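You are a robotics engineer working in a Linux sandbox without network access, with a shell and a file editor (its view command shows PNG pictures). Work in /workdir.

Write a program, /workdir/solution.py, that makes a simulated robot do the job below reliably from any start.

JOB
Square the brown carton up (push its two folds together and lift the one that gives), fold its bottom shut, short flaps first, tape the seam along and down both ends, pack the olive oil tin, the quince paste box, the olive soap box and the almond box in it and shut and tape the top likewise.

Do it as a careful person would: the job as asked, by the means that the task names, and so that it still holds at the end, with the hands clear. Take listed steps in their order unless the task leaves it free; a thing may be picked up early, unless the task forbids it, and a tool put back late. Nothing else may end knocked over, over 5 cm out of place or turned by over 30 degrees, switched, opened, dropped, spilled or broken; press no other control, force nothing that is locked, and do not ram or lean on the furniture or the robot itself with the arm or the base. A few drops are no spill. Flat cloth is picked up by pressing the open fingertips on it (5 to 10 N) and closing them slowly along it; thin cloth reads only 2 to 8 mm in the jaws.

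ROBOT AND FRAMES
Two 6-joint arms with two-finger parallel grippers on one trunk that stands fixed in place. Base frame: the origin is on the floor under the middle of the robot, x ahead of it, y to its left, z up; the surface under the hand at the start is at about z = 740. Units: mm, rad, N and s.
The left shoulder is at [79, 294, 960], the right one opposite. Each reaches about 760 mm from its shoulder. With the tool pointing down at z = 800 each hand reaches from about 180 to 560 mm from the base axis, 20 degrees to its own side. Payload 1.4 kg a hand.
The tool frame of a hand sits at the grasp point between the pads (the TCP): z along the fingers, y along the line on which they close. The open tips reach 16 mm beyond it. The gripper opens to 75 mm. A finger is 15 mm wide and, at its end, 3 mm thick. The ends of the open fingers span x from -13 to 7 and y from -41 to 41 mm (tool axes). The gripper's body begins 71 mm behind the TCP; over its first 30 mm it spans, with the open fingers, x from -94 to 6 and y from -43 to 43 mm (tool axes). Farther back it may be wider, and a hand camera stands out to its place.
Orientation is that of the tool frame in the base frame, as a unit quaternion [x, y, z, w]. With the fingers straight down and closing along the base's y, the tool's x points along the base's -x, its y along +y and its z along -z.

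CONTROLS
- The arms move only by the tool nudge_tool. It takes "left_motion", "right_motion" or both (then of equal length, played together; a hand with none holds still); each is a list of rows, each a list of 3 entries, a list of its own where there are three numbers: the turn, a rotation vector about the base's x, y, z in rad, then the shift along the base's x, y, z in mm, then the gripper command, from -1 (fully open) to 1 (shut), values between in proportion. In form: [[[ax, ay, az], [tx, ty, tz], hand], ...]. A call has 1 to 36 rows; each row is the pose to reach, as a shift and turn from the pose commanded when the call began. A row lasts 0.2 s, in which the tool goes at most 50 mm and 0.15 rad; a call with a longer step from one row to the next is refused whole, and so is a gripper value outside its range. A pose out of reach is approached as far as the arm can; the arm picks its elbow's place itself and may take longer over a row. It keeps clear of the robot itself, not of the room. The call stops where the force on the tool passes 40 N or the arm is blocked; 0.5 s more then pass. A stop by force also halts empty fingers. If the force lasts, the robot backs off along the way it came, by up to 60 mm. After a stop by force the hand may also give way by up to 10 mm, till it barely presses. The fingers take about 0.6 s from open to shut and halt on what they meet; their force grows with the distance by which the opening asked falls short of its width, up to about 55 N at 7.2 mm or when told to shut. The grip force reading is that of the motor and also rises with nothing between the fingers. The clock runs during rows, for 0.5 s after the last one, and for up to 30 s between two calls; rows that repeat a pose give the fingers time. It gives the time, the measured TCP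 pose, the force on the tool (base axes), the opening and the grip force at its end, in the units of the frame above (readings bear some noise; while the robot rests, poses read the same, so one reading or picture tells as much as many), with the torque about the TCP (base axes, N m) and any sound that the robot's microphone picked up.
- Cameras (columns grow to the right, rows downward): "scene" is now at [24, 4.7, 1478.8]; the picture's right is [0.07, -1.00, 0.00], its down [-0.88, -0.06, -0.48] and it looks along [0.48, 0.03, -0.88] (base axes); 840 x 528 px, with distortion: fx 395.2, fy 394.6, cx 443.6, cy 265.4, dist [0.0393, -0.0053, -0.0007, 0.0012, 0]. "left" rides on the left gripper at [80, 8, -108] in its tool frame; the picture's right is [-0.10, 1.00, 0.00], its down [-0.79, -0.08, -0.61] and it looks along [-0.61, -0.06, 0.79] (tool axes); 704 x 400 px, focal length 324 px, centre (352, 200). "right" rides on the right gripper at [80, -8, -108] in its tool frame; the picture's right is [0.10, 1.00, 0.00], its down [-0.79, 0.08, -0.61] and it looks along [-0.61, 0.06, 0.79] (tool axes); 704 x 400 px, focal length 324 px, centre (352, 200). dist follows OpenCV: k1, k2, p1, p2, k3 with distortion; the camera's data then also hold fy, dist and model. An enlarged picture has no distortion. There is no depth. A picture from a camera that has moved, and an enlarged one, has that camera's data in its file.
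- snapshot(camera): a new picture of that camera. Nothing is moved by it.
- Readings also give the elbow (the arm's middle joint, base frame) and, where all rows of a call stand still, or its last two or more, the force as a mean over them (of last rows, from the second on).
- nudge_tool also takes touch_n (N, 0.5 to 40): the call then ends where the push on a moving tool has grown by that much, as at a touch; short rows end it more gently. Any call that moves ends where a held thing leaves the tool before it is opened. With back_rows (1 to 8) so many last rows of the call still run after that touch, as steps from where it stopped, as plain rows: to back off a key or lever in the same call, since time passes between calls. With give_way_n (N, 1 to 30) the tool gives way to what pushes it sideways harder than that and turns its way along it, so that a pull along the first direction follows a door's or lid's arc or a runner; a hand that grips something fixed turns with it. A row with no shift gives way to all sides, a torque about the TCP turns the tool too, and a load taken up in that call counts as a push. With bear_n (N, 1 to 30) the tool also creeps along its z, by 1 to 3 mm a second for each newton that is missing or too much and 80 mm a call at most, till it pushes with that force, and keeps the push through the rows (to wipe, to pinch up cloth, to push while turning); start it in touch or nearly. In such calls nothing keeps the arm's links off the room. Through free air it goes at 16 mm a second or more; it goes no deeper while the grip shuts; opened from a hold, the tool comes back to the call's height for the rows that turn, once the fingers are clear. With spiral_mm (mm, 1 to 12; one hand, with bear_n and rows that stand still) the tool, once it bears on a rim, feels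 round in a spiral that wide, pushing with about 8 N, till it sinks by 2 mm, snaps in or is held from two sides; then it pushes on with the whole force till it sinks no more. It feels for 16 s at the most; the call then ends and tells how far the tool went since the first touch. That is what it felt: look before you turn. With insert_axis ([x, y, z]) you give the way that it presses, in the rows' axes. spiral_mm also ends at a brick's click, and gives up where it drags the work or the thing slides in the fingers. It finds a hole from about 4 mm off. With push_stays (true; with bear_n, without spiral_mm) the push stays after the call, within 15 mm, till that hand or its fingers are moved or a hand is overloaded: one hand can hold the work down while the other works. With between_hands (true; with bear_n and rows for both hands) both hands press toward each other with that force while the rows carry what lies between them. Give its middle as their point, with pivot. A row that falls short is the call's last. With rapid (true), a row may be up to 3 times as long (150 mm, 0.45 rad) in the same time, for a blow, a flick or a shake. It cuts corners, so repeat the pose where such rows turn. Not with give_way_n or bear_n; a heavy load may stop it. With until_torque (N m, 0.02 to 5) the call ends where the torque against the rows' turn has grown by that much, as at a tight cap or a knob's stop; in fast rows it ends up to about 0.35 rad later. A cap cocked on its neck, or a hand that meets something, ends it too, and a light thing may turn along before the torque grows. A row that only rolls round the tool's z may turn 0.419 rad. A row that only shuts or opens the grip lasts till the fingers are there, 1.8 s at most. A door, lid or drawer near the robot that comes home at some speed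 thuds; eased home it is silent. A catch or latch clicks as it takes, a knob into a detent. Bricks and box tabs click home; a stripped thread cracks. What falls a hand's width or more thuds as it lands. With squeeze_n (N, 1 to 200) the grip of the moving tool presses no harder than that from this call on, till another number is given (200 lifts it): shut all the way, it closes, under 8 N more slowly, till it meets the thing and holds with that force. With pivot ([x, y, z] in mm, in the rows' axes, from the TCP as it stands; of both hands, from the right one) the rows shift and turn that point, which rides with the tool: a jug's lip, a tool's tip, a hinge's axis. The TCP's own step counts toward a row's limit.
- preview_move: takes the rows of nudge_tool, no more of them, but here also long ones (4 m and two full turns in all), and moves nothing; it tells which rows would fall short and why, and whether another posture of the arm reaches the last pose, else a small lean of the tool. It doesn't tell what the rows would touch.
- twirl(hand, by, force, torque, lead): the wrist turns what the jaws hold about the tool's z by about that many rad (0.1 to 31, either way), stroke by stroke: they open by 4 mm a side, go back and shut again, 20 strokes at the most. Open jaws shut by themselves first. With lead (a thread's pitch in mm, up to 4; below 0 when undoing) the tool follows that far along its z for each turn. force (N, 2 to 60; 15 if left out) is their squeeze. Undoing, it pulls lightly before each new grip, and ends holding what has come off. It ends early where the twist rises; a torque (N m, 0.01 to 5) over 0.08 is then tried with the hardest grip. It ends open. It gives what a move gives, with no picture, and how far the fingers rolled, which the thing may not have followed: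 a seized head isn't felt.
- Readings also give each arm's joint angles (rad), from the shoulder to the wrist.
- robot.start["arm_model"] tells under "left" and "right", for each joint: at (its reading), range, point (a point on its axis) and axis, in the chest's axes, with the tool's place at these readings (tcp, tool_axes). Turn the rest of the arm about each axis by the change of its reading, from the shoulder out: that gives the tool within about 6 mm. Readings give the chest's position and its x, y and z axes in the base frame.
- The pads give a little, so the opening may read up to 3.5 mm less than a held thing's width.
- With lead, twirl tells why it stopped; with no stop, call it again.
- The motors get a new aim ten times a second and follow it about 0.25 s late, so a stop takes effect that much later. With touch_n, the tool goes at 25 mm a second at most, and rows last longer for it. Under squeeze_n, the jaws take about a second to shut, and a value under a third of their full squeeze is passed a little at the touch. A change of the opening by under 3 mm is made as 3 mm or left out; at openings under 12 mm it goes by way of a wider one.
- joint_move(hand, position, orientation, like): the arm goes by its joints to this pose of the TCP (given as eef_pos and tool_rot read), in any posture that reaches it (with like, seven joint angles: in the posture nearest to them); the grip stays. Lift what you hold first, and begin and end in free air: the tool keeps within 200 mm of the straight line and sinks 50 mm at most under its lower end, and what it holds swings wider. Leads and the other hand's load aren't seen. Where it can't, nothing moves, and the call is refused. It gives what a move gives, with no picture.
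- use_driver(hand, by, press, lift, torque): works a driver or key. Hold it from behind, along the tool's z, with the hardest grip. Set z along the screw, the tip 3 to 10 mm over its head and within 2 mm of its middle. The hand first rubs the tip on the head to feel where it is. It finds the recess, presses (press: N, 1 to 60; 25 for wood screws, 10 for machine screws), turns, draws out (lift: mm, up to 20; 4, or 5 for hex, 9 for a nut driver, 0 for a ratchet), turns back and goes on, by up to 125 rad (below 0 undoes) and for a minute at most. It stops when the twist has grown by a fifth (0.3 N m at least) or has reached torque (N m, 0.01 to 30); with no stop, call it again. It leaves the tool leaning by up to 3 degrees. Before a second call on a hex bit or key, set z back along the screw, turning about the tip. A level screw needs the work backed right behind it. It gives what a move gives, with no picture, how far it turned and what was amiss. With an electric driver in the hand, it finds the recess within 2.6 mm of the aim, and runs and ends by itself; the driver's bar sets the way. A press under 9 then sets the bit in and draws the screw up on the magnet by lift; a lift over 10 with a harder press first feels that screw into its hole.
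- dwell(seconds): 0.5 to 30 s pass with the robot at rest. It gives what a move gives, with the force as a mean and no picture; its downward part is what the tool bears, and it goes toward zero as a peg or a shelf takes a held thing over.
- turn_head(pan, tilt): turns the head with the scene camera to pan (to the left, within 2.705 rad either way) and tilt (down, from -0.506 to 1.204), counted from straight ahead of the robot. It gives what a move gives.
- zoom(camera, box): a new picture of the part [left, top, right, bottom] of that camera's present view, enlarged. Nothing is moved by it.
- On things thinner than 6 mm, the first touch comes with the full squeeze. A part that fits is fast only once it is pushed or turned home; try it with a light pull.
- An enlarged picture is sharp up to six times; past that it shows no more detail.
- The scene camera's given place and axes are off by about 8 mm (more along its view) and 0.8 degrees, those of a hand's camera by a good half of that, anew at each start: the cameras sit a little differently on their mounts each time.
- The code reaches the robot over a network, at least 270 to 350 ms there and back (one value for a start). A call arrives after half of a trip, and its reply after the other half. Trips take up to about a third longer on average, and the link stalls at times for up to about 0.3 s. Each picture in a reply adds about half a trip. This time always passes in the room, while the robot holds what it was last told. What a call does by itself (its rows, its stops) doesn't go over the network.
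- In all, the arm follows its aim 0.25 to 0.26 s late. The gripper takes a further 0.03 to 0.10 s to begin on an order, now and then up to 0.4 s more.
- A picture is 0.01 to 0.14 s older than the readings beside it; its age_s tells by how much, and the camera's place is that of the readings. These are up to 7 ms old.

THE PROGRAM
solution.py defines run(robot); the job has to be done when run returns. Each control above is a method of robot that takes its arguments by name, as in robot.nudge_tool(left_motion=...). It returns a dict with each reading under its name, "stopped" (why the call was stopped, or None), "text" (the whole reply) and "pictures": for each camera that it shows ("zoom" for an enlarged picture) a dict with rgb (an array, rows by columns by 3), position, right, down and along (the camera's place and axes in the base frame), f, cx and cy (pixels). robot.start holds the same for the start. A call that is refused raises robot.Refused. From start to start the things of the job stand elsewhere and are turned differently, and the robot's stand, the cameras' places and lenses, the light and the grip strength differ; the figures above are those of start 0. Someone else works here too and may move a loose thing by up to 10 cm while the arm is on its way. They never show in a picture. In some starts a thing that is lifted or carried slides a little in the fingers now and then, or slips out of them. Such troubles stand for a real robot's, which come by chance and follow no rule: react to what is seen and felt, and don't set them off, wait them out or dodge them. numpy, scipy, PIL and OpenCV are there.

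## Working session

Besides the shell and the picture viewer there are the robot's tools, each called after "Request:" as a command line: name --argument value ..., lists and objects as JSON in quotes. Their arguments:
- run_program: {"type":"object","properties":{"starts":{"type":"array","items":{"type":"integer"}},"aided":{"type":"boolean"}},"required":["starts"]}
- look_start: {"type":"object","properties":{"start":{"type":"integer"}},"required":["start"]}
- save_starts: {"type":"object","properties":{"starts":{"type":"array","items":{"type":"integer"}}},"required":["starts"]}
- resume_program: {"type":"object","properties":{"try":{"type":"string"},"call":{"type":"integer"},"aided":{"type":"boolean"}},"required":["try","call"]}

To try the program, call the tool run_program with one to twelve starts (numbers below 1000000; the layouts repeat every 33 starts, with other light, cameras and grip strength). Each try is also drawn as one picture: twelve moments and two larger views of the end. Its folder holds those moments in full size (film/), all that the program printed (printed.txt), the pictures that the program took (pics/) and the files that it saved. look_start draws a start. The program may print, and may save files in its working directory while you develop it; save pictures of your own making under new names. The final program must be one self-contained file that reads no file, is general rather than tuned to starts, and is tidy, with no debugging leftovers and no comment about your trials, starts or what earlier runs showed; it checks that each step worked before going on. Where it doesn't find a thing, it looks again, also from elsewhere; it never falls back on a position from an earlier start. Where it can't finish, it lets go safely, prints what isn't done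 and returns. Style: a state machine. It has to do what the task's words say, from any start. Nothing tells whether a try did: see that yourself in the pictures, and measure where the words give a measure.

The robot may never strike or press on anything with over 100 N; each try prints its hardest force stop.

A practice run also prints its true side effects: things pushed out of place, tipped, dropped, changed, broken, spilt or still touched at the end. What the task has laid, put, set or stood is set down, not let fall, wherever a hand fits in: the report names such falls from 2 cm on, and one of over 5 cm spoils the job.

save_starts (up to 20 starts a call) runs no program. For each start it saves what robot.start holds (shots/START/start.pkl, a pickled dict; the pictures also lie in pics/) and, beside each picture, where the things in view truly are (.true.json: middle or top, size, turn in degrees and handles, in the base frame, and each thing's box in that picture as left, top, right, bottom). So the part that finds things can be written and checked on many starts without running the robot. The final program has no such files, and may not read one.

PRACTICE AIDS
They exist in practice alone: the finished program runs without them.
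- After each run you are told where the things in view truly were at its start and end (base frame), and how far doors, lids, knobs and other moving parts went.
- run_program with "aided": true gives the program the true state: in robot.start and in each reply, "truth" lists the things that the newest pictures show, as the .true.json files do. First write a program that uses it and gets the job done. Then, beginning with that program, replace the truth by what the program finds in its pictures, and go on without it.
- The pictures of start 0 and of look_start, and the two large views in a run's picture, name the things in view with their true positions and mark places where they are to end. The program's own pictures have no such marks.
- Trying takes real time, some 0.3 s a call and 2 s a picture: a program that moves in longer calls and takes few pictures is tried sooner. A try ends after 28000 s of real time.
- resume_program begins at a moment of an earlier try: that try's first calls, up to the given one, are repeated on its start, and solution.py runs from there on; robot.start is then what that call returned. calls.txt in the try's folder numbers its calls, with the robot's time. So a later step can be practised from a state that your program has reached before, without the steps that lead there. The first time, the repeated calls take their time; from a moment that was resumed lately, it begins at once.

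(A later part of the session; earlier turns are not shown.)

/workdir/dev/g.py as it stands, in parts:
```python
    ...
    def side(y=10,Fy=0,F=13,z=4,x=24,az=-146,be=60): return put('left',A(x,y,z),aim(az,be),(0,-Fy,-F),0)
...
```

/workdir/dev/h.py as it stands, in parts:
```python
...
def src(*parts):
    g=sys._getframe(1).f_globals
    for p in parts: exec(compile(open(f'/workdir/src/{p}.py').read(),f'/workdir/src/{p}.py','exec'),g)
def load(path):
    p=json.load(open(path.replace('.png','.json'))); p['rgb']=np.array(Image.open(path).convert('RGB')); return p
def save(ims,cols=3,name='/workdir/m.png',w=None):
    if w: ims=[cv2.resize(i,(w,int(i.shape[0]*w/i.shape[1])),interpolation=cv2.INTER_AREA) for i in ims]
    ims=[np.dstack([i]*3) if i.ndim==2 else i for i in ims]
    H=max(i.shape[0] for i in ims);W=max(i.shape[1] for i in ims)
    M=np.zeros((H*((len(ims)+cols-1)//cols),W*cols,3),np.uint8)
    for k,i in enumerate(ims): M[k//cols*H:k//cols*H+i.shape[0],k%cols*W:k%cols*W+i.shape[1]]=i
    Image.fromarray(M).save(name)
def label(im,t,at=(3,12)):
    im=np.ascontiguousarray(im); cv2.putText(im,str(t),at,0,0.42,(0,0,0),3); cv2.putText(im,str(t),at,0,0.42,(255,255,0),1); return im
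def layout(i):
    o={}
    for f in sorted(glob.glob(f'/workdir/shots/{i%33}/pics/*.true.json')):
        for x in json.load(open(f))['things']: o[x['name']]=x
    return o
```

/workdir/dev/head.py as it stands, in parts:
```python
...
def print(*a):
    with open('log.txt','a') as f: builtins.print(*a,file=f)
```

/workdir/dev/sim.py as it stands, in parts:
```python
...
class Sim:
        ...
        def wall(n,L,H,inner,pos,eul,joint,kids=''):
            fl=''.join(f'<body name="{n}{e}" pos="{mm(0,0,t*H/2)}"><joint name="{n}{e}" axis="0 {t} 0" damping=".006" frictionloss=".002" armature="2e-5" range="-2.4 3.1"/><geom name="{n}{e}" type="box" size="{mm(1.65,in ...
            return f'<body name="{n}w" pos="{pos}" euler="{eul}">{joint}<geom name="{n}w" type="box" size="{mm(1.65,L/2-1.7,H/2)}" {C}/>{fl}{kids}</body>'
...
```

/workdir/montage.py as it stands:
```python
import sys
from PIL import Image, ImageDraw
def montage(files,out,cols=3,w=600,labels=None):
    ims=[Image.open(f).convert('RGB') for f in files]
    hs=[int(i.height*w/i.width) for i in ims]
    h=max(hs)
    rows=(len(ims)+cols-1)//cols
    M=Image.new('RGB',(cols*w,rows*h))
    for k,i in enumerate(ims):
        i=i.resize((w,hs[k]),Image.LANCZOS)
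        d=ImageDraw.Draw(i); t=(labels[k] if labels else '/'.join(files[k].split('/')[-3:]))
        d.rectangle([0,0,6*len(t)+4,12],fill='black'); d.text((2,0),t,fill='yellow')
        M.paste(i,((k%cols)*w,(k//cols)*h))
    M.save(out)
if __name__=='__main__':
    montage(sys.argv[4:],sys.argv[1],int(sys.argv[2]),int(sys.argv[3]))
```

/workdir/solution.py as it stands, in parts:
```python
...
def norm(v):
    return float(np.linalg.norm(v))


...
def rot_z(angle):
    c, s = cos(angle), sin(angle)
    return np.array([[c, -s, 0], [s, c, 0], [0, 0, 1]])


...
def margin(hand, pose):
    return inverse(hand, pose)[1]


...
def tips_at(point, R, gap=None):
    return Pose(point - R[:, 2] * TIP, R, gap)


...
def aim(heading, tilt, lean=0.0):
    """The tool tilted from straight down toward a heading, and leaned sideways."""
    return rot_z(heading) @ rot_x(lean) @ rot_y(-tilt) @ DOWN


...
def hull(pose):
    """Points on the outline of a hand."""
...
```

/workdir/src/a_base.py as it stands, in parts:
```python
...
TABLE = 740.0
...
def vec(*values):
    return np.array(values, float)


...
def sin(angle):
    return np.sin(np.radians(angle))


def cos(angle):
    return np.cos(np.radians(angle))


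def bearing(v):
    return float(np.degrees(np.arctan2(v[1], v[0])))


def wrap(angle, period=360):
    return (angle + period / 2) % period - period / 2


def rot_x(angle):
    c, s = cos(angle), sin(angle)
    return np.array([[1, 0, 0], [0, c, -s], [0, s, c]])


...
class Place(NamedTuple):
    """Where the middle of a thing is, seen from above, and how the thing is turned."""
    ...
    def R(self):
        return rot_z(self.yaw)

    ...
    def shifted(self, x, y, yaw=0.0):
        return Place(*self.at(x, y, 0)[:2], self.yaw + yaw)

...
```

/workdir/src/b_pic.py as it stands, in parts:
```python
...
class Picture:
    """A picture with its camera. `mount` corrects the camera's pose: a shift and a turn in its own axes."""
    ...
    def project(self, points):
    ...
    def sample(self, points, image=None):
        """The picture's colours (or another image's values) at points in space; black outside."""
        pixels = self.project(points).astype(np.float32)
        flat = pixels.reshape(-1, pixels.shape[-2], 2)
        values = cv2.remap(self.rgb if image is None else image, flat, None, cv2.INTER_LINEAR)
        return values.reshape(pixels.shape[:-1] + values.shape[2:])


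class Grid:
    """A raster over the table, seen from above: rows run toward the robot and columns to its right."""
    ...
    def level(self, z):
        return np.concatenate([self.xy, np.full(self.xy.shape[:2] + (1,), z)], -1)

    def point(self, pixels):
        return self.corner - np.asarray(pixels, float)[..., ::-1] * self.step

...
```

View /workdir/m.png

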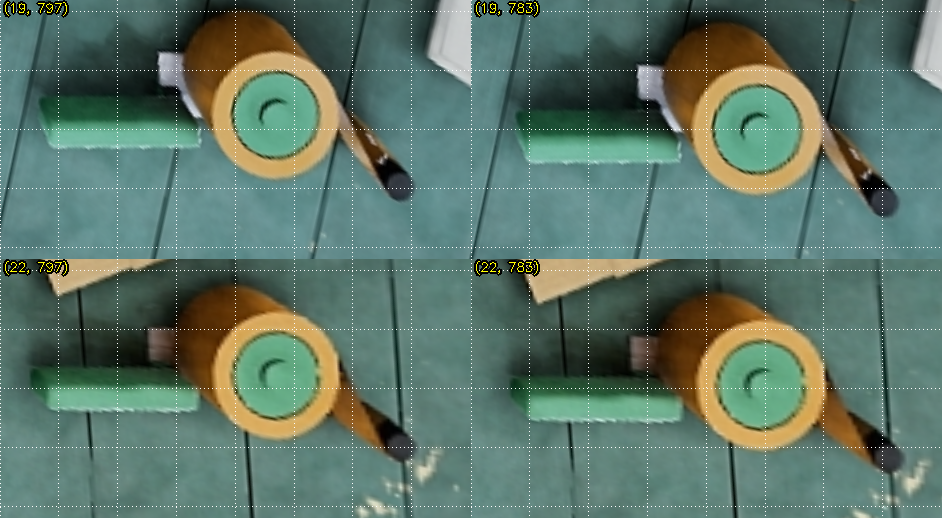

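```bash
cd /workdir; cat > src/c_find.py <<'E'


def chroma(rgb):
    rgb = rgb.astype(np.float32) + 10
    return np.log(rgb[..., [0, 2]] / rgb[..., 1:2])


def rise(value, low, high):
    return np.clip((value - low) / (high - low), 0, 1)


def disc(size):
    return cv2.getStructuringElement(cv2.MORPH_ELLIPSE, (int(size) | 1,) * 2)


WHITE_FROM_TABLE = vec(0.28, 0.06)
BENCH = Grid(1000, 150, 700, -900, 4)


def white_point(picture):
    """The chroma of white in this light, taken from the green table."""
    top = picture.sample(Grid(750, 350, 300, -500, 4).level(TABLE))
    colours = chroma(top[(top.max(-1) < 230) & (top.max(-1) > 40)])
    return np.median(colours[colours[:, 0] < -0.1], 0) + WHITE_FROM_TABLE


class View(Picture):
    """A picture that tells for each pixel, from 0 to 1, how well it fits the colours of the job."""

    def __init__(self, data, mount, white):
        super().__init__(data, mount)
        smooth = cv2.GaussianBlur(self.rgb, (0, 0), 0.8)
        red, blue = np.moveaxis(chroma(smooth) - white.astype(np.float32), -1, 0)
        self.hue, self.strength = np.degrees(np.arctan2(blue, red)) % 360, np.hypot(red, blue)
        self.value = smooth.max(-1).astype(np.float32)
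        self.burnt = rise(smooth.min(-1).astype(np.float32), 225, 245)
        self.table = self.tinted(165, 218, 0.09) * (1 - rise(self.strength, 0.5, 0.6))
        self.warm = self.tinted(268, 350, 0.13)
        self.pale = (1 - rise(self.strength, 0.1, 0.16)) * rise(self.value, 110, 140) * (1 - self.table)

    def tinted(self, low, high, strength):
        return (rise(self.hue, low - 5, low + 5) * rise(self.hue, high + 5, high - 5)
                * rise(self.strength, strength * 0.8, strength * 1.2) * rise(self.value, 15, 30))

    def mm(self, point):
        """Pixels to a millimetre at a point."""
        return self.focal[0] / ((point - self.eye) @ self.axes[:, 2])

    def cover(self, solids):
        """The window of the picture round some convex solids, and which of its pixels they cover."""
        outlines = [cv2.convexHull(np.round(self.project(points) * 8).astype(np.int32)) for points in solids]
        corners = np.concatenate(outlines)[:, 0] // 8
        size = np.array(self.rgb.shape[1::-1])
        low = np.clip(corners.min(0), 0, size - 1)
        high = np.clip(corners.max(0) + 2, low + 1, size)
        mask = np.zeros((high - low)[::-1], np.uint8)
        for outline in outlines:
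            cv2.fillConvexPoly(mask, outline - (low * 8).astype(np.int32), 1, shift=3)
        return np.s_[low[1]:high[1], low[0]:high[0]], mask

    def mask(self, solids, grow=0):
        full = np.zeros(self.rgb.shape[:2], np.uint8)
        if len(solids):
            window, mask = self.cover(solids)
            full[window] = mask
        return cv2.dilate(full, disc(2 * grow + 1)).astype(np.float32)

    def total(self, weights, solids):
        window, mask = self.cover(solids)
        return cv2.mean(weights[window], mask)[0] * cv2.countNonZero(mask)

    def share(self, weights, solids):
        window, mask = self.cover(solids)
        return cv2.mean(weights[window], mask)[0]

    def around(self, weights, solids, width):
        """The mean weight in a band of some millimetres round the solids."""
        pixels = self.mm(solids[0][0])
        band = self.mask(solids, (width + 3) * pixels) - self.mask(solids, 3 * pixels)
        return float(np.sum(band * weights) / max(band.sum(), 1))


def climb(score, start, steps, rounds):
    """A local maximum of score, by steps along each parameter that are halved from round to round."""
    best, steps = np.array(start, float), np.array(steps, float)
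    top = score(best)
    for _ in range(rounds):
        for _ in range(12):
            before = top
            for step in np.diag(steps)[steps > 0]:
                for trial in (best + step, best - step):
                    value = score(trial)
                    if value > top:
                        best, top = trial, value
                        break
            if top == before:
                break
        steps /= 2
    return top, best


def best_of(score, starts, steps, keep=4, rounds=5):
    """The best maximum that is reached from the most promising starts."""
    starts = sorted(starts, key=lambda start: -score(np.array(start, float)))[:keep]
    rough = max((climb(score, start, steps, 2) for start in starts), key=lambda result: result[0])
    return climb(score, rough[1], np.array(steps) / 2, rounds - 1)[1]


def peaks(view, weights, z, size, count):
    """The places, at a height, round which most weight lies within a size."""
    dense = cv2.GaussianBlur(view.sample(BENCH.level(z), weights), (0, 0), size / BENCH.step / 3)
    found = []
    for _ in range(count):
        _, top, _, pixel = cv2.minMaxLoc(dense)
        if top > 0.05:
            found.append(BENCH.point(pixel))
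            cv2.circle(dense, pixel, int(size / BENCH.step), 0, -1)
    return found


def block(low, high):
    return np.array([(x, y, z) for x in (low[0], high[0]) for y in (low[1], high[1]) for z in (low[2], high[2])], float)


def placed(place, solids):
    return [points @ place.R.T + vec(place.x, place.y, 0) for points in solids]


# ---------------------------------------------------------------------------------------------- table

def find_table(view):
    """The table's near left corner, turned along its edges."""
    green = (view.sample(BENCH.level(TABLE), view.table) > 0.5).astype(np.uint8)
    green = cv2.morphologyEx(cv2.morphologyEx(green, cv2.MORPH_CLOSE, disc(3)), cv2.MORPH_OPEN, disc(17))
    labels, count = ndimage.label(green)
    large = np.flatnonzero(np.bincount(labels.ravel())[1:] * BENCH.step ** 2 > 150 ** 2) + 1
    if not len(large):
        return None
    outline = BENCH.point(cv2.convexHull(np.argwhere(np.isin(labels, large))[:, ::-1])[:, 0])
    edges = np.roll(outline, 1, 0) - outline
    near = [e for e, p in zip(edges, outline) if p[0] < outline[:, 0].mean() and abs(e[1]) > abs(e[0])]
    axes = Place(0, 0, wrap(bearing(max(near, key=norm)) - 90, 180))
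    local = axes.local(np.c_[outline, np.zeros(len(outline))])
    return axes.shifted(local[:, 0].min() + 8, local[:, 1].max())


# ---------------------------------------------------------------------------------------------- goods

class Good(NamedTuple):
    name: str
    length: float
    width: float
    height: float

    def solid(self, floor=TABLE):
        return block((-self.length / 2, -self.width / 2, floor), (self.length / 2, self.width / 2, floor + self.height))


TIN = Good('olive oil tin', 116, 55, 38)
QUINCE = Good('quince paste box', 90, 56, 32)
SOAP = Good('olive soap box', 80, 52, 30)
ALMOND = Good('almond box', 88, 54, 38)


def good_colour(view, good):
    if good.name == ALMOND.name:
        return view.tinted(100, 160, 0.15)
    if good.name == TIN.name:
        return view.tinted(220, 270, 0.17)
    if good.name == QUINCE.name:
        return view.tinted(275, 355, 0.38)
    bright = np.maximum(view.pale, view.burnt)
    glare = cv2.morphologyEx(bright, cv2.MORPH_OPEN, disc(80 * view.mm(vec(500, 0, TABLE))))
    cream = view.tinted(245, 350, 0.08) * (1 - rise(view.strength, 0.36, 0.46))
    return np.maximum(bright * (1 - cv2.dilate(glare, disc(9))), cream)


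def find_good(view, good, hidden, seeds=None):
    """Where a good lies on the table. Pixels in `hidden` belong to other things."""
    own = good_colour(view, good) * (1 - hidden)
    weights = own - view.table * (1 - own) * (1 - hidden)

    def solids(values):
        return placed(Place(*values), [good.solid()])

    def fit(seed):
        values = best_of(lambda v: view.total(weights, solids(v)),
                         [(*seed, yaw) for yaw in range(0, 180, 15)], (10, 10, 12), keep=3)
        grade = view.share(weights, solids(values)) - view.around(own, solids(values), 12)
        return grade, Place(*values)

    if seeds is None:
        seeds = peaks(view, own, TABLE + good.height / 2, good.length, 4)
    return max(map(fit, seeds), default=(0, None), key=lambda result: result[0])


# ---------------------------------------------------------------------------------------------- tape gun

def drum(x, y, radius, half):
    return np.array([(x + radius * cos(a), y + radius * sin(a), z) for a in range(0, 360, 20) for z in (-half, half)])


# The gun's axes: the origin in the middle of its roller, x along the handle, y toward the roll's side.
ROLL, HUB, ROLLER = drum(106, 62, 54, 25), drum(106, 62, 37, 25), drum(0, 0, 13, 28)
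HANDLE = block((166, 26, -16), (291, 50, 16))
BAND = block((0, -4, -24), (1, 4, 24))
GUN_HEIGHT = 769.0


def lying_gun(place):
    """The roller's place and the axes of a gun that lies on its side."""
    return vec(place.x, place.y, GUN_HEIGHT), place.R @ rot_x(180)


def find_gun(view, hidden):
    """The gun on the table: the place of its roller, turned along its handle."""
    orange = view.tinted(275, 355, 0.25) * (1 - hidden)
    green = view.tinted(195, 240, 0.33) * (1 - hidden)
    dark = rise(view.value, 90, 60) * (1 - view.table)
    plain = view.table * (1 - green)
    parts = ((orange - plain, ROLL), (2 * (green - orange), HUB[::2]), (green - plain, HANDLE), (dark - plain, ROLLER))

    def origin(values):
        return Place(*values).shifted(-106, 62)

    def solids(values, points):
        roller, G = lying_gun(origin(values))
        return [roller + points @ G.T]

    def fit(seed):
        values = best_of(lambda v: sum(view.total(weights, solids(v, points)) for weights, points in parts),
                         [(*seed, yaw) for yaw in range(0, 360, 10)], (10, 10, 8), keep=3)
        return min(view.share(parts[0][0], solids(values, ROLL)) * 1.5, view.share(parts[2][0], solids(values, HANDLE))), origin(values)

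    return max(map(fit, peaks(view, orange, GUN_HEIGHT, 110, 3)), default=(0, None), key=lambda result: result[0])


# ---------------------------------------------------------------------------------------------- carton

FLAT = block((-126, -187, TABLE + 5), (126, 187, TABLE + 7))
SLITS = [block((x, 35, TABLE + 9), (x + 70, 39, TABLE + 9)) for x in (-123, 53)]


def find_flat(view):
    """The flat carton: its middle, turned so that y points to the fold of the upper short wall."""
    weights = view.warm * (1 - rise(view.strength, 0.42, 0.55)) - view.table - 0.5 * view.pale * (1 - view.burnt)
    starts = [(*seed, yaw) for seed in peaks(view, np.maximum(weights, 0), TABLE, 300, 3) for yaw in range(0, 180, 10)]
    if not starts:
        return 0, None
    place = Place(*best_of(lambda v: view.total(weights, placed(Place(*v), [FLAT])), starts, (16, 16, 6), rounds=6))
    place = min((place, place.shifted(0, 0, 180)), key=lambda p: view.share(view.value, placed(p, SLITS)))
    return view.share(weights, placed(place, [FLAT])), place._replace(yaw=wrap(place.yaw))
E
cat > dev/t_find.py <<'E'
from t_cal import *
src('c_find')
def outline(im,v,solids,col=(255,0,255)):
    c,_=cv2.findContours(v.mask(solids).astype(np.uint8),cv2.RETR_LIST,cv2.CHAIN_APPROX_NONE); cv2.drawContours(im,c,-1,col,1)
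def err(p,t,per=180): return 'None' if p is None else f'{vec(p.x-t[0],p.y-t[1],wrap(p.yaw-t[2],per))}'
if __name__=='__main__':
  ims=[]
  for d in sorted(glob.glob('/workdir/runs/085*')):
    f=sorted(glob.glob(d+'/pics/*_scene.png'))[-1]; n=int(d.split('start')[1]); L=layout(n); D=load(f); m=np.load(d+'/mount.npy')
    t0=time.time(); v=View(D,m,white_point(Picture(D,m))); tb=find_table(v); im=v.rgb.copy()
    g,fl=find_flat(v); t=L['brown carton']; tr=Place(*t['centre'][:2],t['yaw']).shifted(75,0,90)
    o=f'{n} {vec(*tb)} flat {g:.2f}{err(fl,tr,360)}'; S=placed(fl,[FLAT])
    off=1-v.mask(placed(tb,[block((-20,-1300,740),(520,20,790))]))
    g,gun=find_gun(v,np.maximum(off,v.mask(S,2))); r,G=lying_gun(gun); S+=[r+P@G.T for P in (ROLL,HANDLE,ROLLER)]; o+=f' gun {g:.2f} {vec(*gun.shifted(141,-51,-180))}'
    for good in (ALMOND,TIN,QUINCE,SOAP):
        g,p=find_good(v,good,np.maximum(off,v.mask(S,2))); t=L[good.name]; o+=f' {g:.2f}{err(p,(*t["centre"][:2],t["yaw"]))}'; S+=placed(p,[good.solid()])
    print(o,f'{time.time()-t0:.1f}s'); outline(im,v,S); ims.append(label(im[40:380,230:],n))
  save(ims,3)
E
python3 dev/t_find.py
```

```text
1 [276.2 327.5   1.5] flat 0.88[-58.1 852.8 166.2] gun 0.00 [ 513.3 -235.4  -90.5] 0.98[-0.2 -1.5  0. ] 0.58[-7.   0.9 -2. ] 0.75[ 1.8  0.8 -1.5] 0.38[  49.  -507.5   55. ] 0.5s
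10 [215.7 391.9   0.2] flat 0.83[-89.2 951.3 -43.8] gun 0.00 [ 462.1 -295.9  -40. ] 0.97[-0.2 -0.1 -2. ] 0.88[ 0.  -3.5  1.8] 0.66[ 0.6  0.6 -3. ] 0.31[   4.  -154.1   52.8] 0.5s
13 [260.2 326.9   1.8] flat 0.89[-118.9  888.5  100. ] gun 0.00 [ 586.2 -320.3   12.5] 0.97[ 0.5 -0.1  0.8] 0.91[-0.9  0.   0.2] 0.82[-0.9  0.   0.5] 0.47[ 163.5 -398.   -13. ] 0.6s
16 [308. 432.   0.] flat 0.95[-36.3 928.4  57.4] gun 0.00 [ 532.8 -284.4  109. ] 0.83[-2.9 -0.6 -1. ] 0.87[-0.8 -2.5 -0.8] 0.72[-1.5  0.5 -3. ] 0.31[ 249.5 -267.    52. ] 0.4s
19 [223.1 444.7  -0.8] flat 0.96[-77.9 859.   12. ] gun 0.00 [ 517.8 -234.4  -20. ] 0.96[-0.8 -1.5 -0.5] 0.88[ 2.8 -0.9  1. ] 0.85[ 0.4  0.4 -0.5] 0.47[-141.8 -305.   -49.5] 0.5s
22 [260. 544.   0.] flat 0.99[ 1.1 -1.8  0.4] gun 0.67 [ 541.2 -453.2   -5. ] 0.99[ 0.8  0.6 -1.5] 0.87[0.9 2.  1. ] 0.82[-0.8 -0.9 -1.5] 0.60[ 183.  -135.4   75.5] 0.5s
4 [223.3 331.2   0.3] flat 0.99[-1.4 -2.6 -0.2] gun 0.71 [ 558.2 -725.2   20. ] 0.93[ 2.6  0.  -2.5] 0.69[-1.4 -4.  -1.2] 0.88[-0.4  2.4  0.8] 0.48[ 106.  -495.   -39.2] 0.5s
7 [226.8 377.2   1.8] flat 0.86[-90.4 923.8 172. ] gun 0.00 [ 513.2 -247.6  -44. ] 0.97[-0.4  0.2  1. ] 0.36[198. 404. -26.] 0.80[-3.1  1.8 -1.5] 0.35[-160.8 -280.    42. ] 0.5s
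```

View /workdir/m.png

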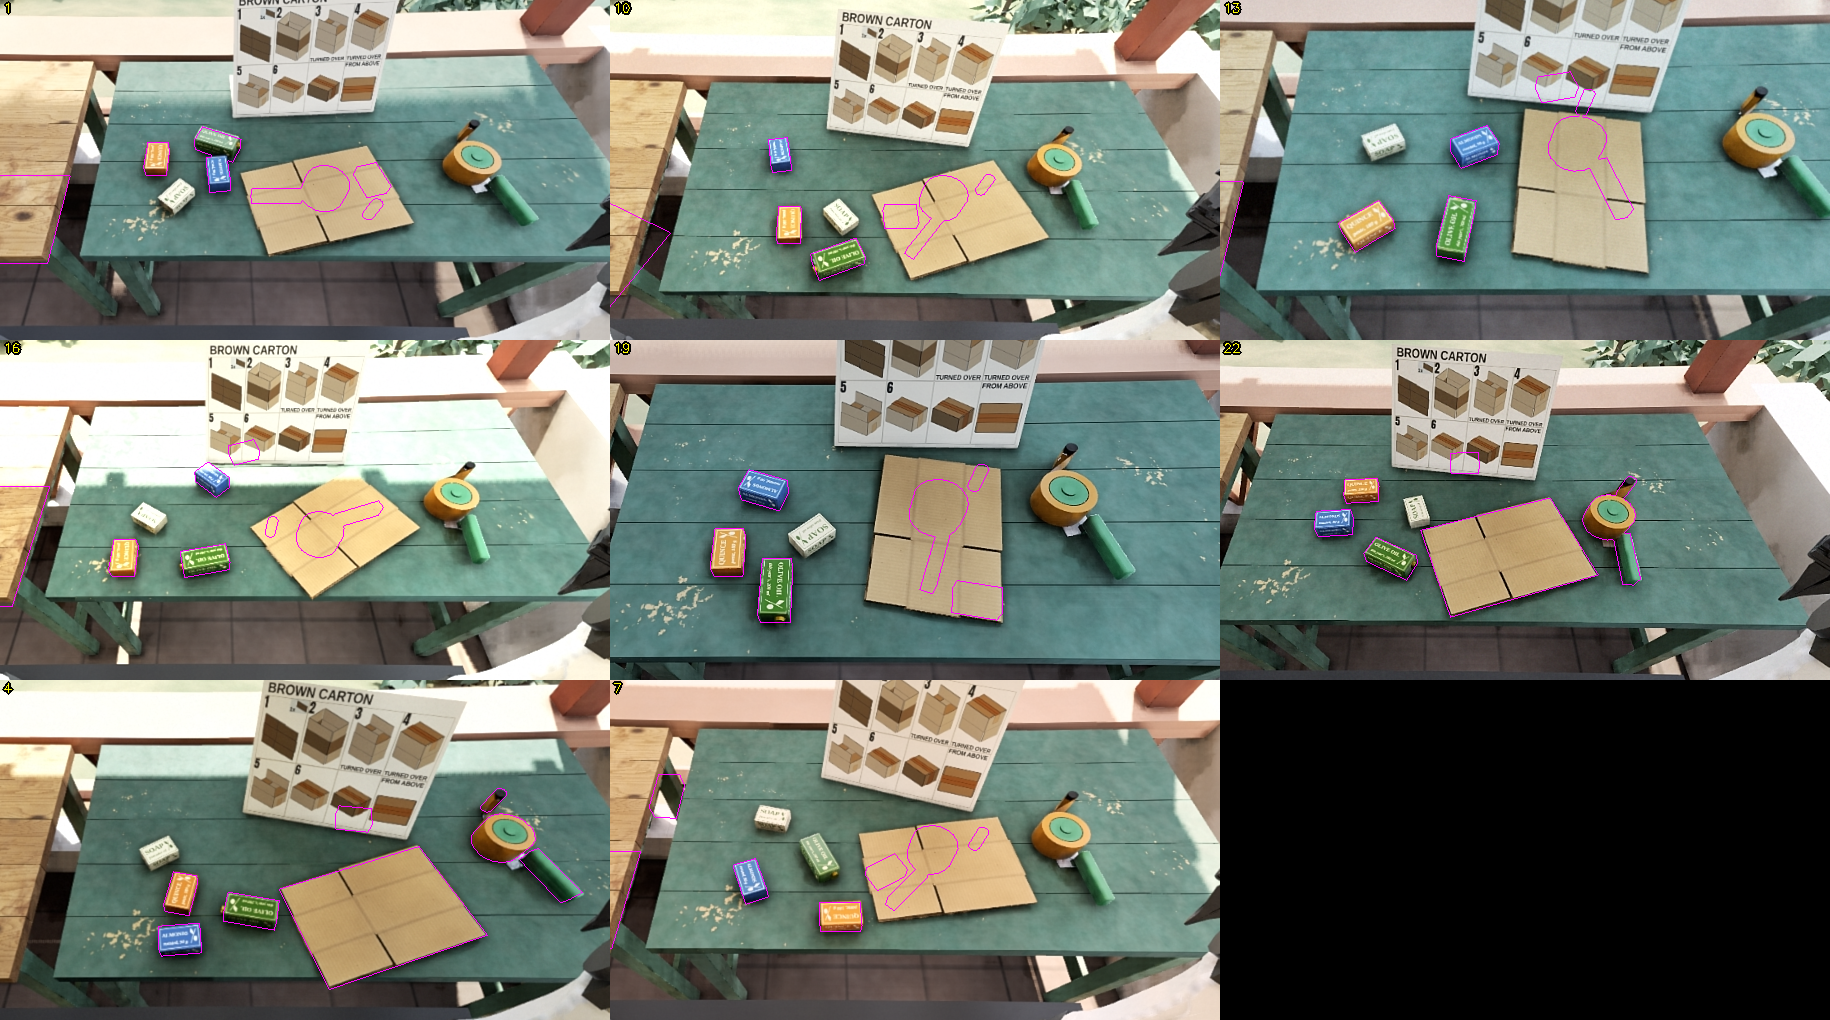

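```bash
cd /workdir; cat > dev/t_hue.py <<'E'
from t_cal import *
src('c_find'); ims=[]
for n in (7,1,16,13):
    d=f'/workdir/runs/085_start{n}'; f=sorted(glob.glob(d+'/pics/*_scene.png'))[-1]; D=load(f); m=np.load(d+'/mount.npy'); v=View(D,m,white_point(Picture(D,m)))
    g=Grid(850,280,330,-760,2.3); P=g.level(750.)
    cm=lambda a:cv2.applyColorMap(np.clip(a*255,0,255).astype(np.uint8),cv2.COLORMAP_TURBO)[...,::-1]
    ims+=[v.sample(P),cm((v.sample(P,v.hue)-170)/80),cm(v.sample(P,v.strength)/0.8),np.dstack([(v.sample(P,k)*255).astype(np.uint8) for k in (v.warm,v.table,v.pale)])]
save(ims,4)
E
python3 dev/t_hue.py
```

```text
(no output)
```

View /workdir/m.png

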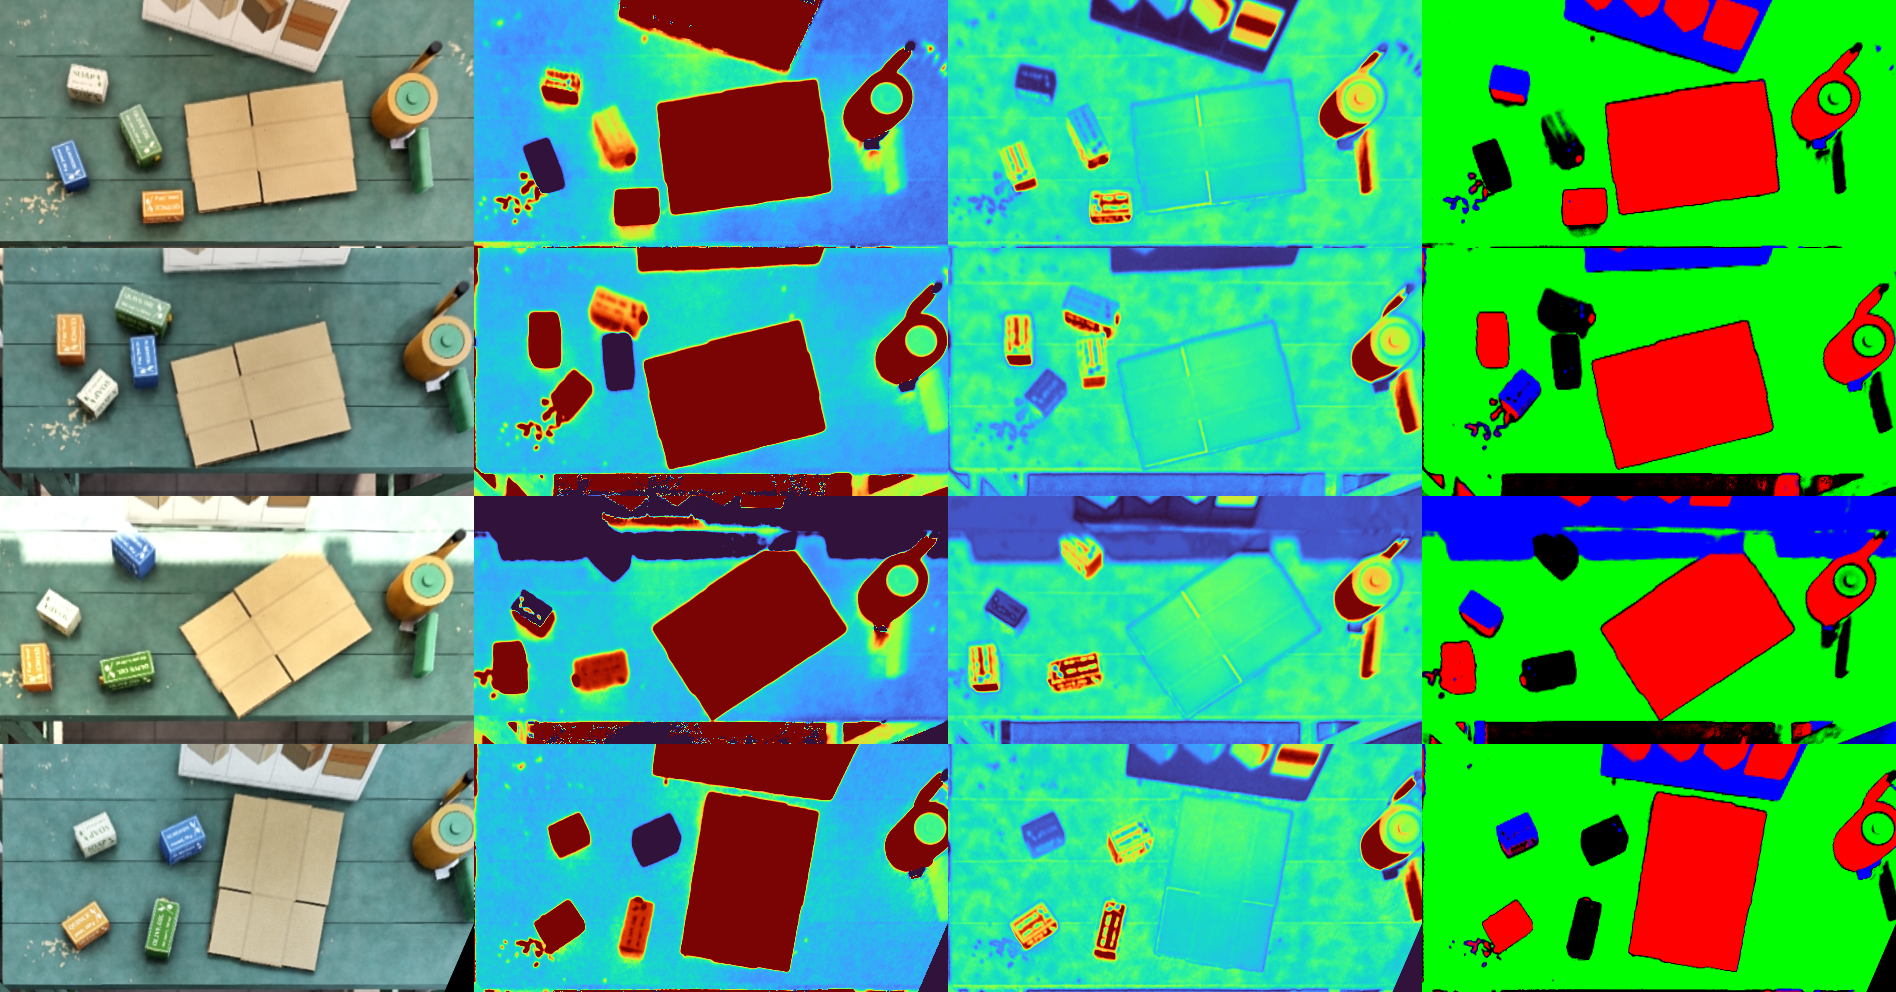

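```bash
cd /workdir; for r in 072 073 074 075 076 078 080; do echo "== $r"; sed -n '/^def run/,$p' runs/${r}_start24/solution.py | cut -c1-230 | tail -9; done; grep -n "x0,z0,zup" runs/07[345]*/solution.py | cut -c1-150; cat runs/074*/log.txt runs/075*/log.txt | grep -E "clamp c|free c|lifted c|down c" | cut -c1-70
cat > dev/t_reach.py <<'E'
from h import *
src('a_base')
for roll in (0,45,70,90,105):
    o=f'roll {roll}: '
    for tilt in (35,45,50,55,60,65,70):
        R=aim(0,tilt)@rot_z(roll); r=500
        while margin('left',tips_at(vec(60+r,300,778),R))>8: r+=2
        P=hull(tips_at(vec(60+r,300,778),R,0)); o+=f' {tilt}:{r}/{P[np.linalg.norm(P-[60+r,300,778],axis=1)>30,2].min():.0f}'
    print(o)
print(sorted([(round(np.hypot(t['centre'][0]-60,t['centre'][1]-300)),i,k.split()[-2]) for i in range(33) for k,t in layout(i).items() if k.endswith(('box','oil tin')) and 'carton' not in k])[-16:])
E
python3 dev/t_reach.py
```

```text
== 072
    hold,side=holdtop(c,yaw,918)
    b.move(left=[hold(150,0,0,75),hold(75,0,0,75),hold(75,0,0,45),hold(75,0,6,8),hold(75)],speed=100,hold=1)
    b.move(right=jpath(b,'right',A(380,-330,1050),Rp(60)))
    gun_pick(b,A(520,-512),np.radians(15)); b.snap(); c,yaw=where(b)
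    tape_start(b,c,yaw,918); tape_end(b,c,yaw,918)
    b.move(left=jpath(b,'left',A(400,200,1000),Rp(50)))
    gun_back(b); b.move(right=jpath(b,'right',A(420,-300,1000),Rp(55))); b.snap(); mark(b,'back'); c,yaw=where(b)
    tumble(b,c,yaw,A(470,-75),np.radians(35),0); mark(b,'side')
    tumble(b,A(470,-75),np.radians(35),A(470,-75),np.radians(15),90); mark(b,'up')
== 073
def run(robot):
    b=Bot(robot); restore(b,'072'); b.snap(); c,yaw=where(b)
    tumble(b,c,yaw,A(455,-45),np.radians(15),0); mark(b,'side')
    if abs(T(b,'')['tilt']-90)<20 if 'brown carton' in b.truth else 0: return
    tumble(b,A(455,-45),np.radians(15),A(455,-45),np.radians(15),90); mark(b,'up')
== 074
def run(robot):
    b=Bot(robot); restore(b,'072'); b.snap(); c,yaw=where(b)
    tumble(b,c,yaw,A(465,-45),np.radians(15),0); mark(b,'side')
    c,yaw=A(465,-45),np.radians(15)
    if 'brown carton' in b.truth:
        if abs(T(b,'')['tilt']-180)>10: return
        c=A(*T(b,'')['centre'][:2]); yaw=np.radians(T(b,'')['yaw']+90)
    tumble(b,c,yaw,A(450,-20),np.radians(5),90); mark(b,'up')
== 075
def run(robot):
    b=Bot(robot); restore(b,'072'); b.snap(); c,yaw=where(b)
    tumble(b,c,yaw,A(465,-45),np.radians(15),0); mark(b,'side')
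    c,yaw=A(465,-45),np.radians(15)
    if 'brown carton' in b.truth:
        if abs(T(b,'')['tilt']-180)>10: return
        c=A(*T(b,'')['centre'][:2]); yaw=np.radians(T(b,'')['yaw']+90)
    tumble(b,c,yaw,A(450,-20),np.radians(5),90); mark(b,'up')
== 076
def run(robot):
    b=Bot(robot); restore(b,'075'); b.snap(); c,yaw=mid(b); c=c[:2]; yaw=(yaw+np.pi/2)%np.pi-np.pi/2
    slide(b,c,yaw,A(430,30),0.0,805); mark(b,'slid')
    b.move(right=jpath(b,'right',A(300,-350,950),DOWN),left=[(b.p['left']+[0,80,40],)]); gsay(b,'start')
    c=A(*b.truth['brown carton inside']['top'][:2]); yaw=np.radians(b.truth['brown carton inside']['yaw']%180-90); print(c,yaw)
    take(b,'olive oil tin'); stow(b,'olive oil tin',c,yaw,34,747); mark(b,'tin')
    take(b,'quince paste box'); stow(b,'quince paste box',c,yaw,-34,747); mark(b,'quince')
    b.move(left=jpath(b,'left',A(250,400,950),DOWN)); gsay(b,'look')
    draw(b,'olive soap box',A(440,230)); gsay(b,'look'); mark(b,'soap')
== 078
def run(robot):
    b=Bot(robot); restore(b,'076')
    b.move(right=jpath(b,'right',A(300,-350,950),DOWN),left=[(b.p['left']+[0,80,40],)]); gsay(b,'start')
    for n,s,z in (('olive oil tin',1,747),('quince paste box',-1,747),('olive soap box',1,785),('almond box',-1,779)):
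        b.move(left=jpath(b,'left',A(250,400,950),DOWN)); gsay(b,'look'); c,yaw=box(b)
        if b.truth[n]['centre'][0]>520:
            draw(b,n,A(430,260)); b.move(left=jpath(b,'left',A(250,400,950),DOWN)); gsay(b,'look')
        take(b,n); stow(b,n,c,yaw,s,z); mark(b,n)
== 080
        if b.truth[n]['centre'][0]>520:
            draw(b,n,A(430,260)); b.move(left=jpath(b,'left',A(250,400,950),DOWN)); gsay(b,'look')
        take(b,n); stow(b,n,c,yaw,s,z); mark(b,n)
    c,yaw=where(b); zh=843
    slide(b,c,yaw,A(474,-80),np.radians(4),800,8); mark(b,'slid');  c,yaw=where(b); gsay(b,'slid')
    shorts(b,c,yaw,zh,(152,108)); mark(b,'shorts'); c,yaw=where(b); gsay(b,'shorts')
    shut(b,c,yaw,zh); mark(b,'shut'); c,yaw=where(b)
    b.move(right=[(b.p['right']+A(0,-120,60),)])
    slide(b,c,yaw,A(425,-72),np.radians(54),810,8); mark(b,'slid')
runs/074_start24/solution.py:535:    x0,z0,zup,x1,z1={0:(-55,863,930,-3,873),90:(-36,795,856,-24,830)}[rho]
runs/075_start24/solution.py:535:    x0,z0,zup,x1,z1={0:(-55,863,930,-3,873),90:(-36,795,856,-24,830)}[rho]
    clamp c[391.0, -147.0, 866.0] y-35.0 t90 lw=87 rw=87 lbf=94 rbf=93
    lifted c[391.0, -147.0, 866.0] y-35.0 t90 lw=87 rw=87 lbf=94 rbf=9
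    lifted c[391.0, -146.0, 866.0] y-35.0 t90 rbf=93 rw=87 fbf=90 bbf=
    down c[378.0, -135.0, 866.0] y-37.0 t90 rw=87 rbf=93 lw=87 lbf=94 
    free c[378.0, -135.0, 866.0] y-37.0 t90 rbf=93 rw=87 fbf=90 lw=87 
    clamp c[391.0, -146.0, 869.0] y-35.0 t91 lw=87 rw=87 ltf=0 lbf=94 
    lifted c[418.0, -98.0, 909.0] y-53.0 t108 lw=87 rw=87 ltf=0 lbf=94
    lifted c[458.0, -48.0, 895.0] y-78.0 t180 rw=87 rbf=92 lw=87 ftf=2
    down c[459.0, -48.0, 895.0] y-78.0 t180 lw=87 rw=87 rbf=92 lbf=93 
    free c[459.0, -48.0, 895.0] y-78.0 t180 rw=87 lw=87 ltf=-0 rtf=0 r
    clamp c[457.0, -43.0, 895.0] y-79.0 t180 lw=87 rtf=0 rw=87 ltf=-0 
    lifted c[490.0, -25.0, 903.0] y-83.0 t162 rtf=0 lw=87 ltf=-0 rw=87
    lifted c[528.0, -12.0, 793.0] y-88.0 t85 rtf=0 ltf=-0 rw=87 lw=87 
    down c[541.0, -17.0, 792.0] y-89.0 t90 rw=87 ltf=-0 lw=87 rtf=0 rb
    free c[541.0, -17.0, 792.0] y-89.0 t90 rtf=0 ltf=-0 rw=87 lw=87 bt
roll 0:  35:644/811 45:686/793 50:704/779 55:720/765 60:736/752 65:748/739 70:760/725
roll 45:  35:654/804 45:694/797 50:712/785 55:728/772 60:740/759 65:752/746 70:762/733
roll 70:  35:668/799 45:704/795 50:722/791 55:736/787 60:748/783 65:756/773 70:764/761
roll 90:  35:680/792 45:716/789 50:730/787 55:744/785 60:754/783 65:762/777 70:766/768
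roll 105:  35:690/786 45:724/782 50:738/780 55:748/775 60:758/765 65:764/756 70:768/747
[(639, 32, 'soap'), (641, 30, 'almond'), (649, 20, 'almond'), (649, 30, 'soap'), (665, 2, 'soap'), (666, 23, 'almond'), (672, 15, 'almond'), (673, 2, 'almond'), (679, 13, 'almond'), (686, 28, 'soap'), (698, 1, 'oil'), (710, 12, 'soap'), (711, 16, 'almond'), (717, 17, 'almond'), (720, 32, 'almond'), (724, 11, 'soap')]
```

```bash
cd /workdir; head -22 runs/022*/log.txt | cut -c1-170; sed -n '/^def run/,$p' runs/022*/solution.py | cut -c1-200; for r in 053 058; do sed -n '/^def run/,$p' runs/${r}*/solution.py | cut -c1-200; done; grep -E "clamp|turned|free" runs/058*/log.txt | cut -c1-150 | tail -8;  python3 montage.py m.png 2 840 $(ls runs/084*/pics/*_scene.png | sed -n 6p) $(ls runs/072*/pics/*_scene.png | sed -n 4p)
```

```text
on t32 l p[463.7 -99.4 770.1] e[ 5.  -4.6 31.8] a[-1.5 -1.5 -0.2] F[-2.5  2.6  8.2] w0.0
on t32 r p[ 459.  -351.5  768.7] e[ 5.5 -1.  16.4] a[-0.1 -1.2  0.1] F[-0.8  0.8  8.7] w0.0
dragged t35 l p[472.5  -3.4 768.7] e[ 14.6 -30.1  22.1] a[-5.8 -4.  -1.2] F[ 3.5 -4.5  5. ] w0.0
dragged t35 r p[ 469.4 -241.8  769. ] e[ 13.7 -13.3  17. ] a[-2.6 -3.2 -0.9] F[-3.3 -2.4  6.3] w0.0
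    dragged c[480.0, -85.0, 742.0] y-90.0 t0 bw=178 lw=2 bbf=0 lbf=0 btf=0 ltf=0 fbf=0 ftf=0
  >> ['stopped in row 10 (left hand): the force on the tool changed']
touch t43 l p[479.   49.7 753.9] e[0. 0. 0.] a[0. 0. 0.] F[ 1.6  0.1 -1.5] w0.0
touch t47 r p[ 488.3 -358.7  755.3] e[ 8.3  1.3 14.3] a[ 0.1 -1.8 -0.2] F[-0.1 -0.3  3.3] w0.0
push t52 l p[474.5  23.7 757.6] e[ 20.2  74.3 -39.1] a[14.1  1.5  8.3] F[-3.5 21.2  1.6] w0.0
push t52 r p[ 487.9 -336.9  755.6] e[  26.3 -117.5    0.7] a[-22.7  -6.3  -0.6] F[  1.3 -22.1   2.4] w0.0
lift t54 l p[474.5  24.  757.4] e[ 20.2  74.6 -39.3] a[14.3  1.4  8.2] F[-3.2 21.7 -0.1] w0.0
lift t54 r p[ 485.6 -332.9  787.4] e[  21.9 -113.5   -8. ] a[-22.3  -5.5  -0.7] F[  0.4 -20.9   2.2] w0.0
     c[478.0, -83.0, 742.0] y-90.0 t0 lw=14 bw=166 lbf=0 ltf=0 rbf=-0 btf=0 fbf=0 bbf=0 ftf=0
    over c[478.0, -71.0, 742.0] y-91.0 t0 rw=135 rbf=-0 rtf=0 lw=135 bw=45 fbf=0 ftf=0 lbf=0 ltf=0 bbf=0
over t68 r p[475.  -89.8 844. ] e[ 5.8 -5.  18. ] a[-0.6 -1.2  0.4] F[-3.9 -5.   2.3] w0.0
    free c[478.0, -68.0, 742.0] y-92.0 t0 rtf=0 rbf=-0 lw=82 lbf=0 bw=98 ltf=0 btf=0 bbf=0 ftf=0
MARK squared t 72.2
at t83 l p[373.5  48.1 818.4] e[-1.6  0.9  4.4] a[-0.2 -0.3 -0.5] F[-1.4  0.5  1.5] w44.6
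at t83 r p[ 370.4 -175.4  821.5] e[3.1 0.3 7.5] a[ 0.1 -1.  -0. ] F[-2.1 -0.3  1.1] w44.6
    at c[486.0, -68.0, 742.0] y-92.0 t0 rbf=-0 lbf=0 lw=80 bbf=0 fbf=0 bw=100 rtf=0 ltf=0 btf=0 ftf=0
shut t88 l p[373.8  47.2 817.6] e[-1.3  0.   3.6] a[-0.5 -0.1 -0.7] F[-1.3  0.5  1.3] w3.0
shut t88 r p[ 372.2 -173.3  821.9] e[4.9 2.4 7.9] a[ 0.6 -1.   0.3] F[-0.8  0.   0.4] w3.0
def run(robot):
    b=Bot(robot); b.snap(); tr=dict(b.truth)
    park(b,'olive oil tin',(340,330))
    b.snap(); b.truth={**tr,**b.truth}
    t=b.truth['olive soap box']
    p,R=finger('left',A(585,5,755),0.5); b.move(left=[(p+Z*80,R,SHUT),(p,),(p+[0,135,0],),(p+[0,135,80],)],speed=100)
    b.snap(); b.truth={**tr,**b.truth}
    drag(b,A(*T(b,'')['centre']),np.radians(T(b,'')['yaw']),A(475,-45,742),-np.pi/2)
    square(b); mark(b,'squared')
    c=A(*T(b,'')['centre'])
    b.move(right=(b.p['right']+[0,-60,60],),left=(b.p['left']+[0,0,100],))
    stand(b,c,np.radians(T(b,'')['yaw']+90),(430,-45)); mark(b,'stood')
def run(robot):
    b=Bot(robot); restore(b); b.snap()
    b.move(right=(b.p['right']+[0,-60,60],),left=(b.p['left']+[0,0,100],))
    b.want=(A(470,-80),np.radians(10))
    b.carton(); stand(b,A(*T(b,'')['centre'])-X*4,np.radians(T(b,'')['yaw']+90),*b.want); c,yaw=mid(b); mark(b,'stood')
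    shorts(b,c,yaw,916.5); c,yaw=mid(b); mark(b,'shorts')
    shut(b,c,yaw,916.5); c,yaw=mid(b); mark(b,'shut')
    astride(b,c,yaw,916.5); mark(b,'astride')
def run(robot):
    b=Bot(robot); restore(b,'053'); b.snap(); c,yaw=mid(b)
    shut(b,c,yaw,916.5); c,yaw=mid(b); mark(b,'shut')
    astride(b,c,yaw,916.5); mark(b,'astride')
    free c[408.0, -68.0, 866.0] y-84.0 t90 fbf=49 lw=87 lbf=95 bbf=47 ltf=0 bw=93 rbf=94 rw=87 ftf=0 rtf=0
```

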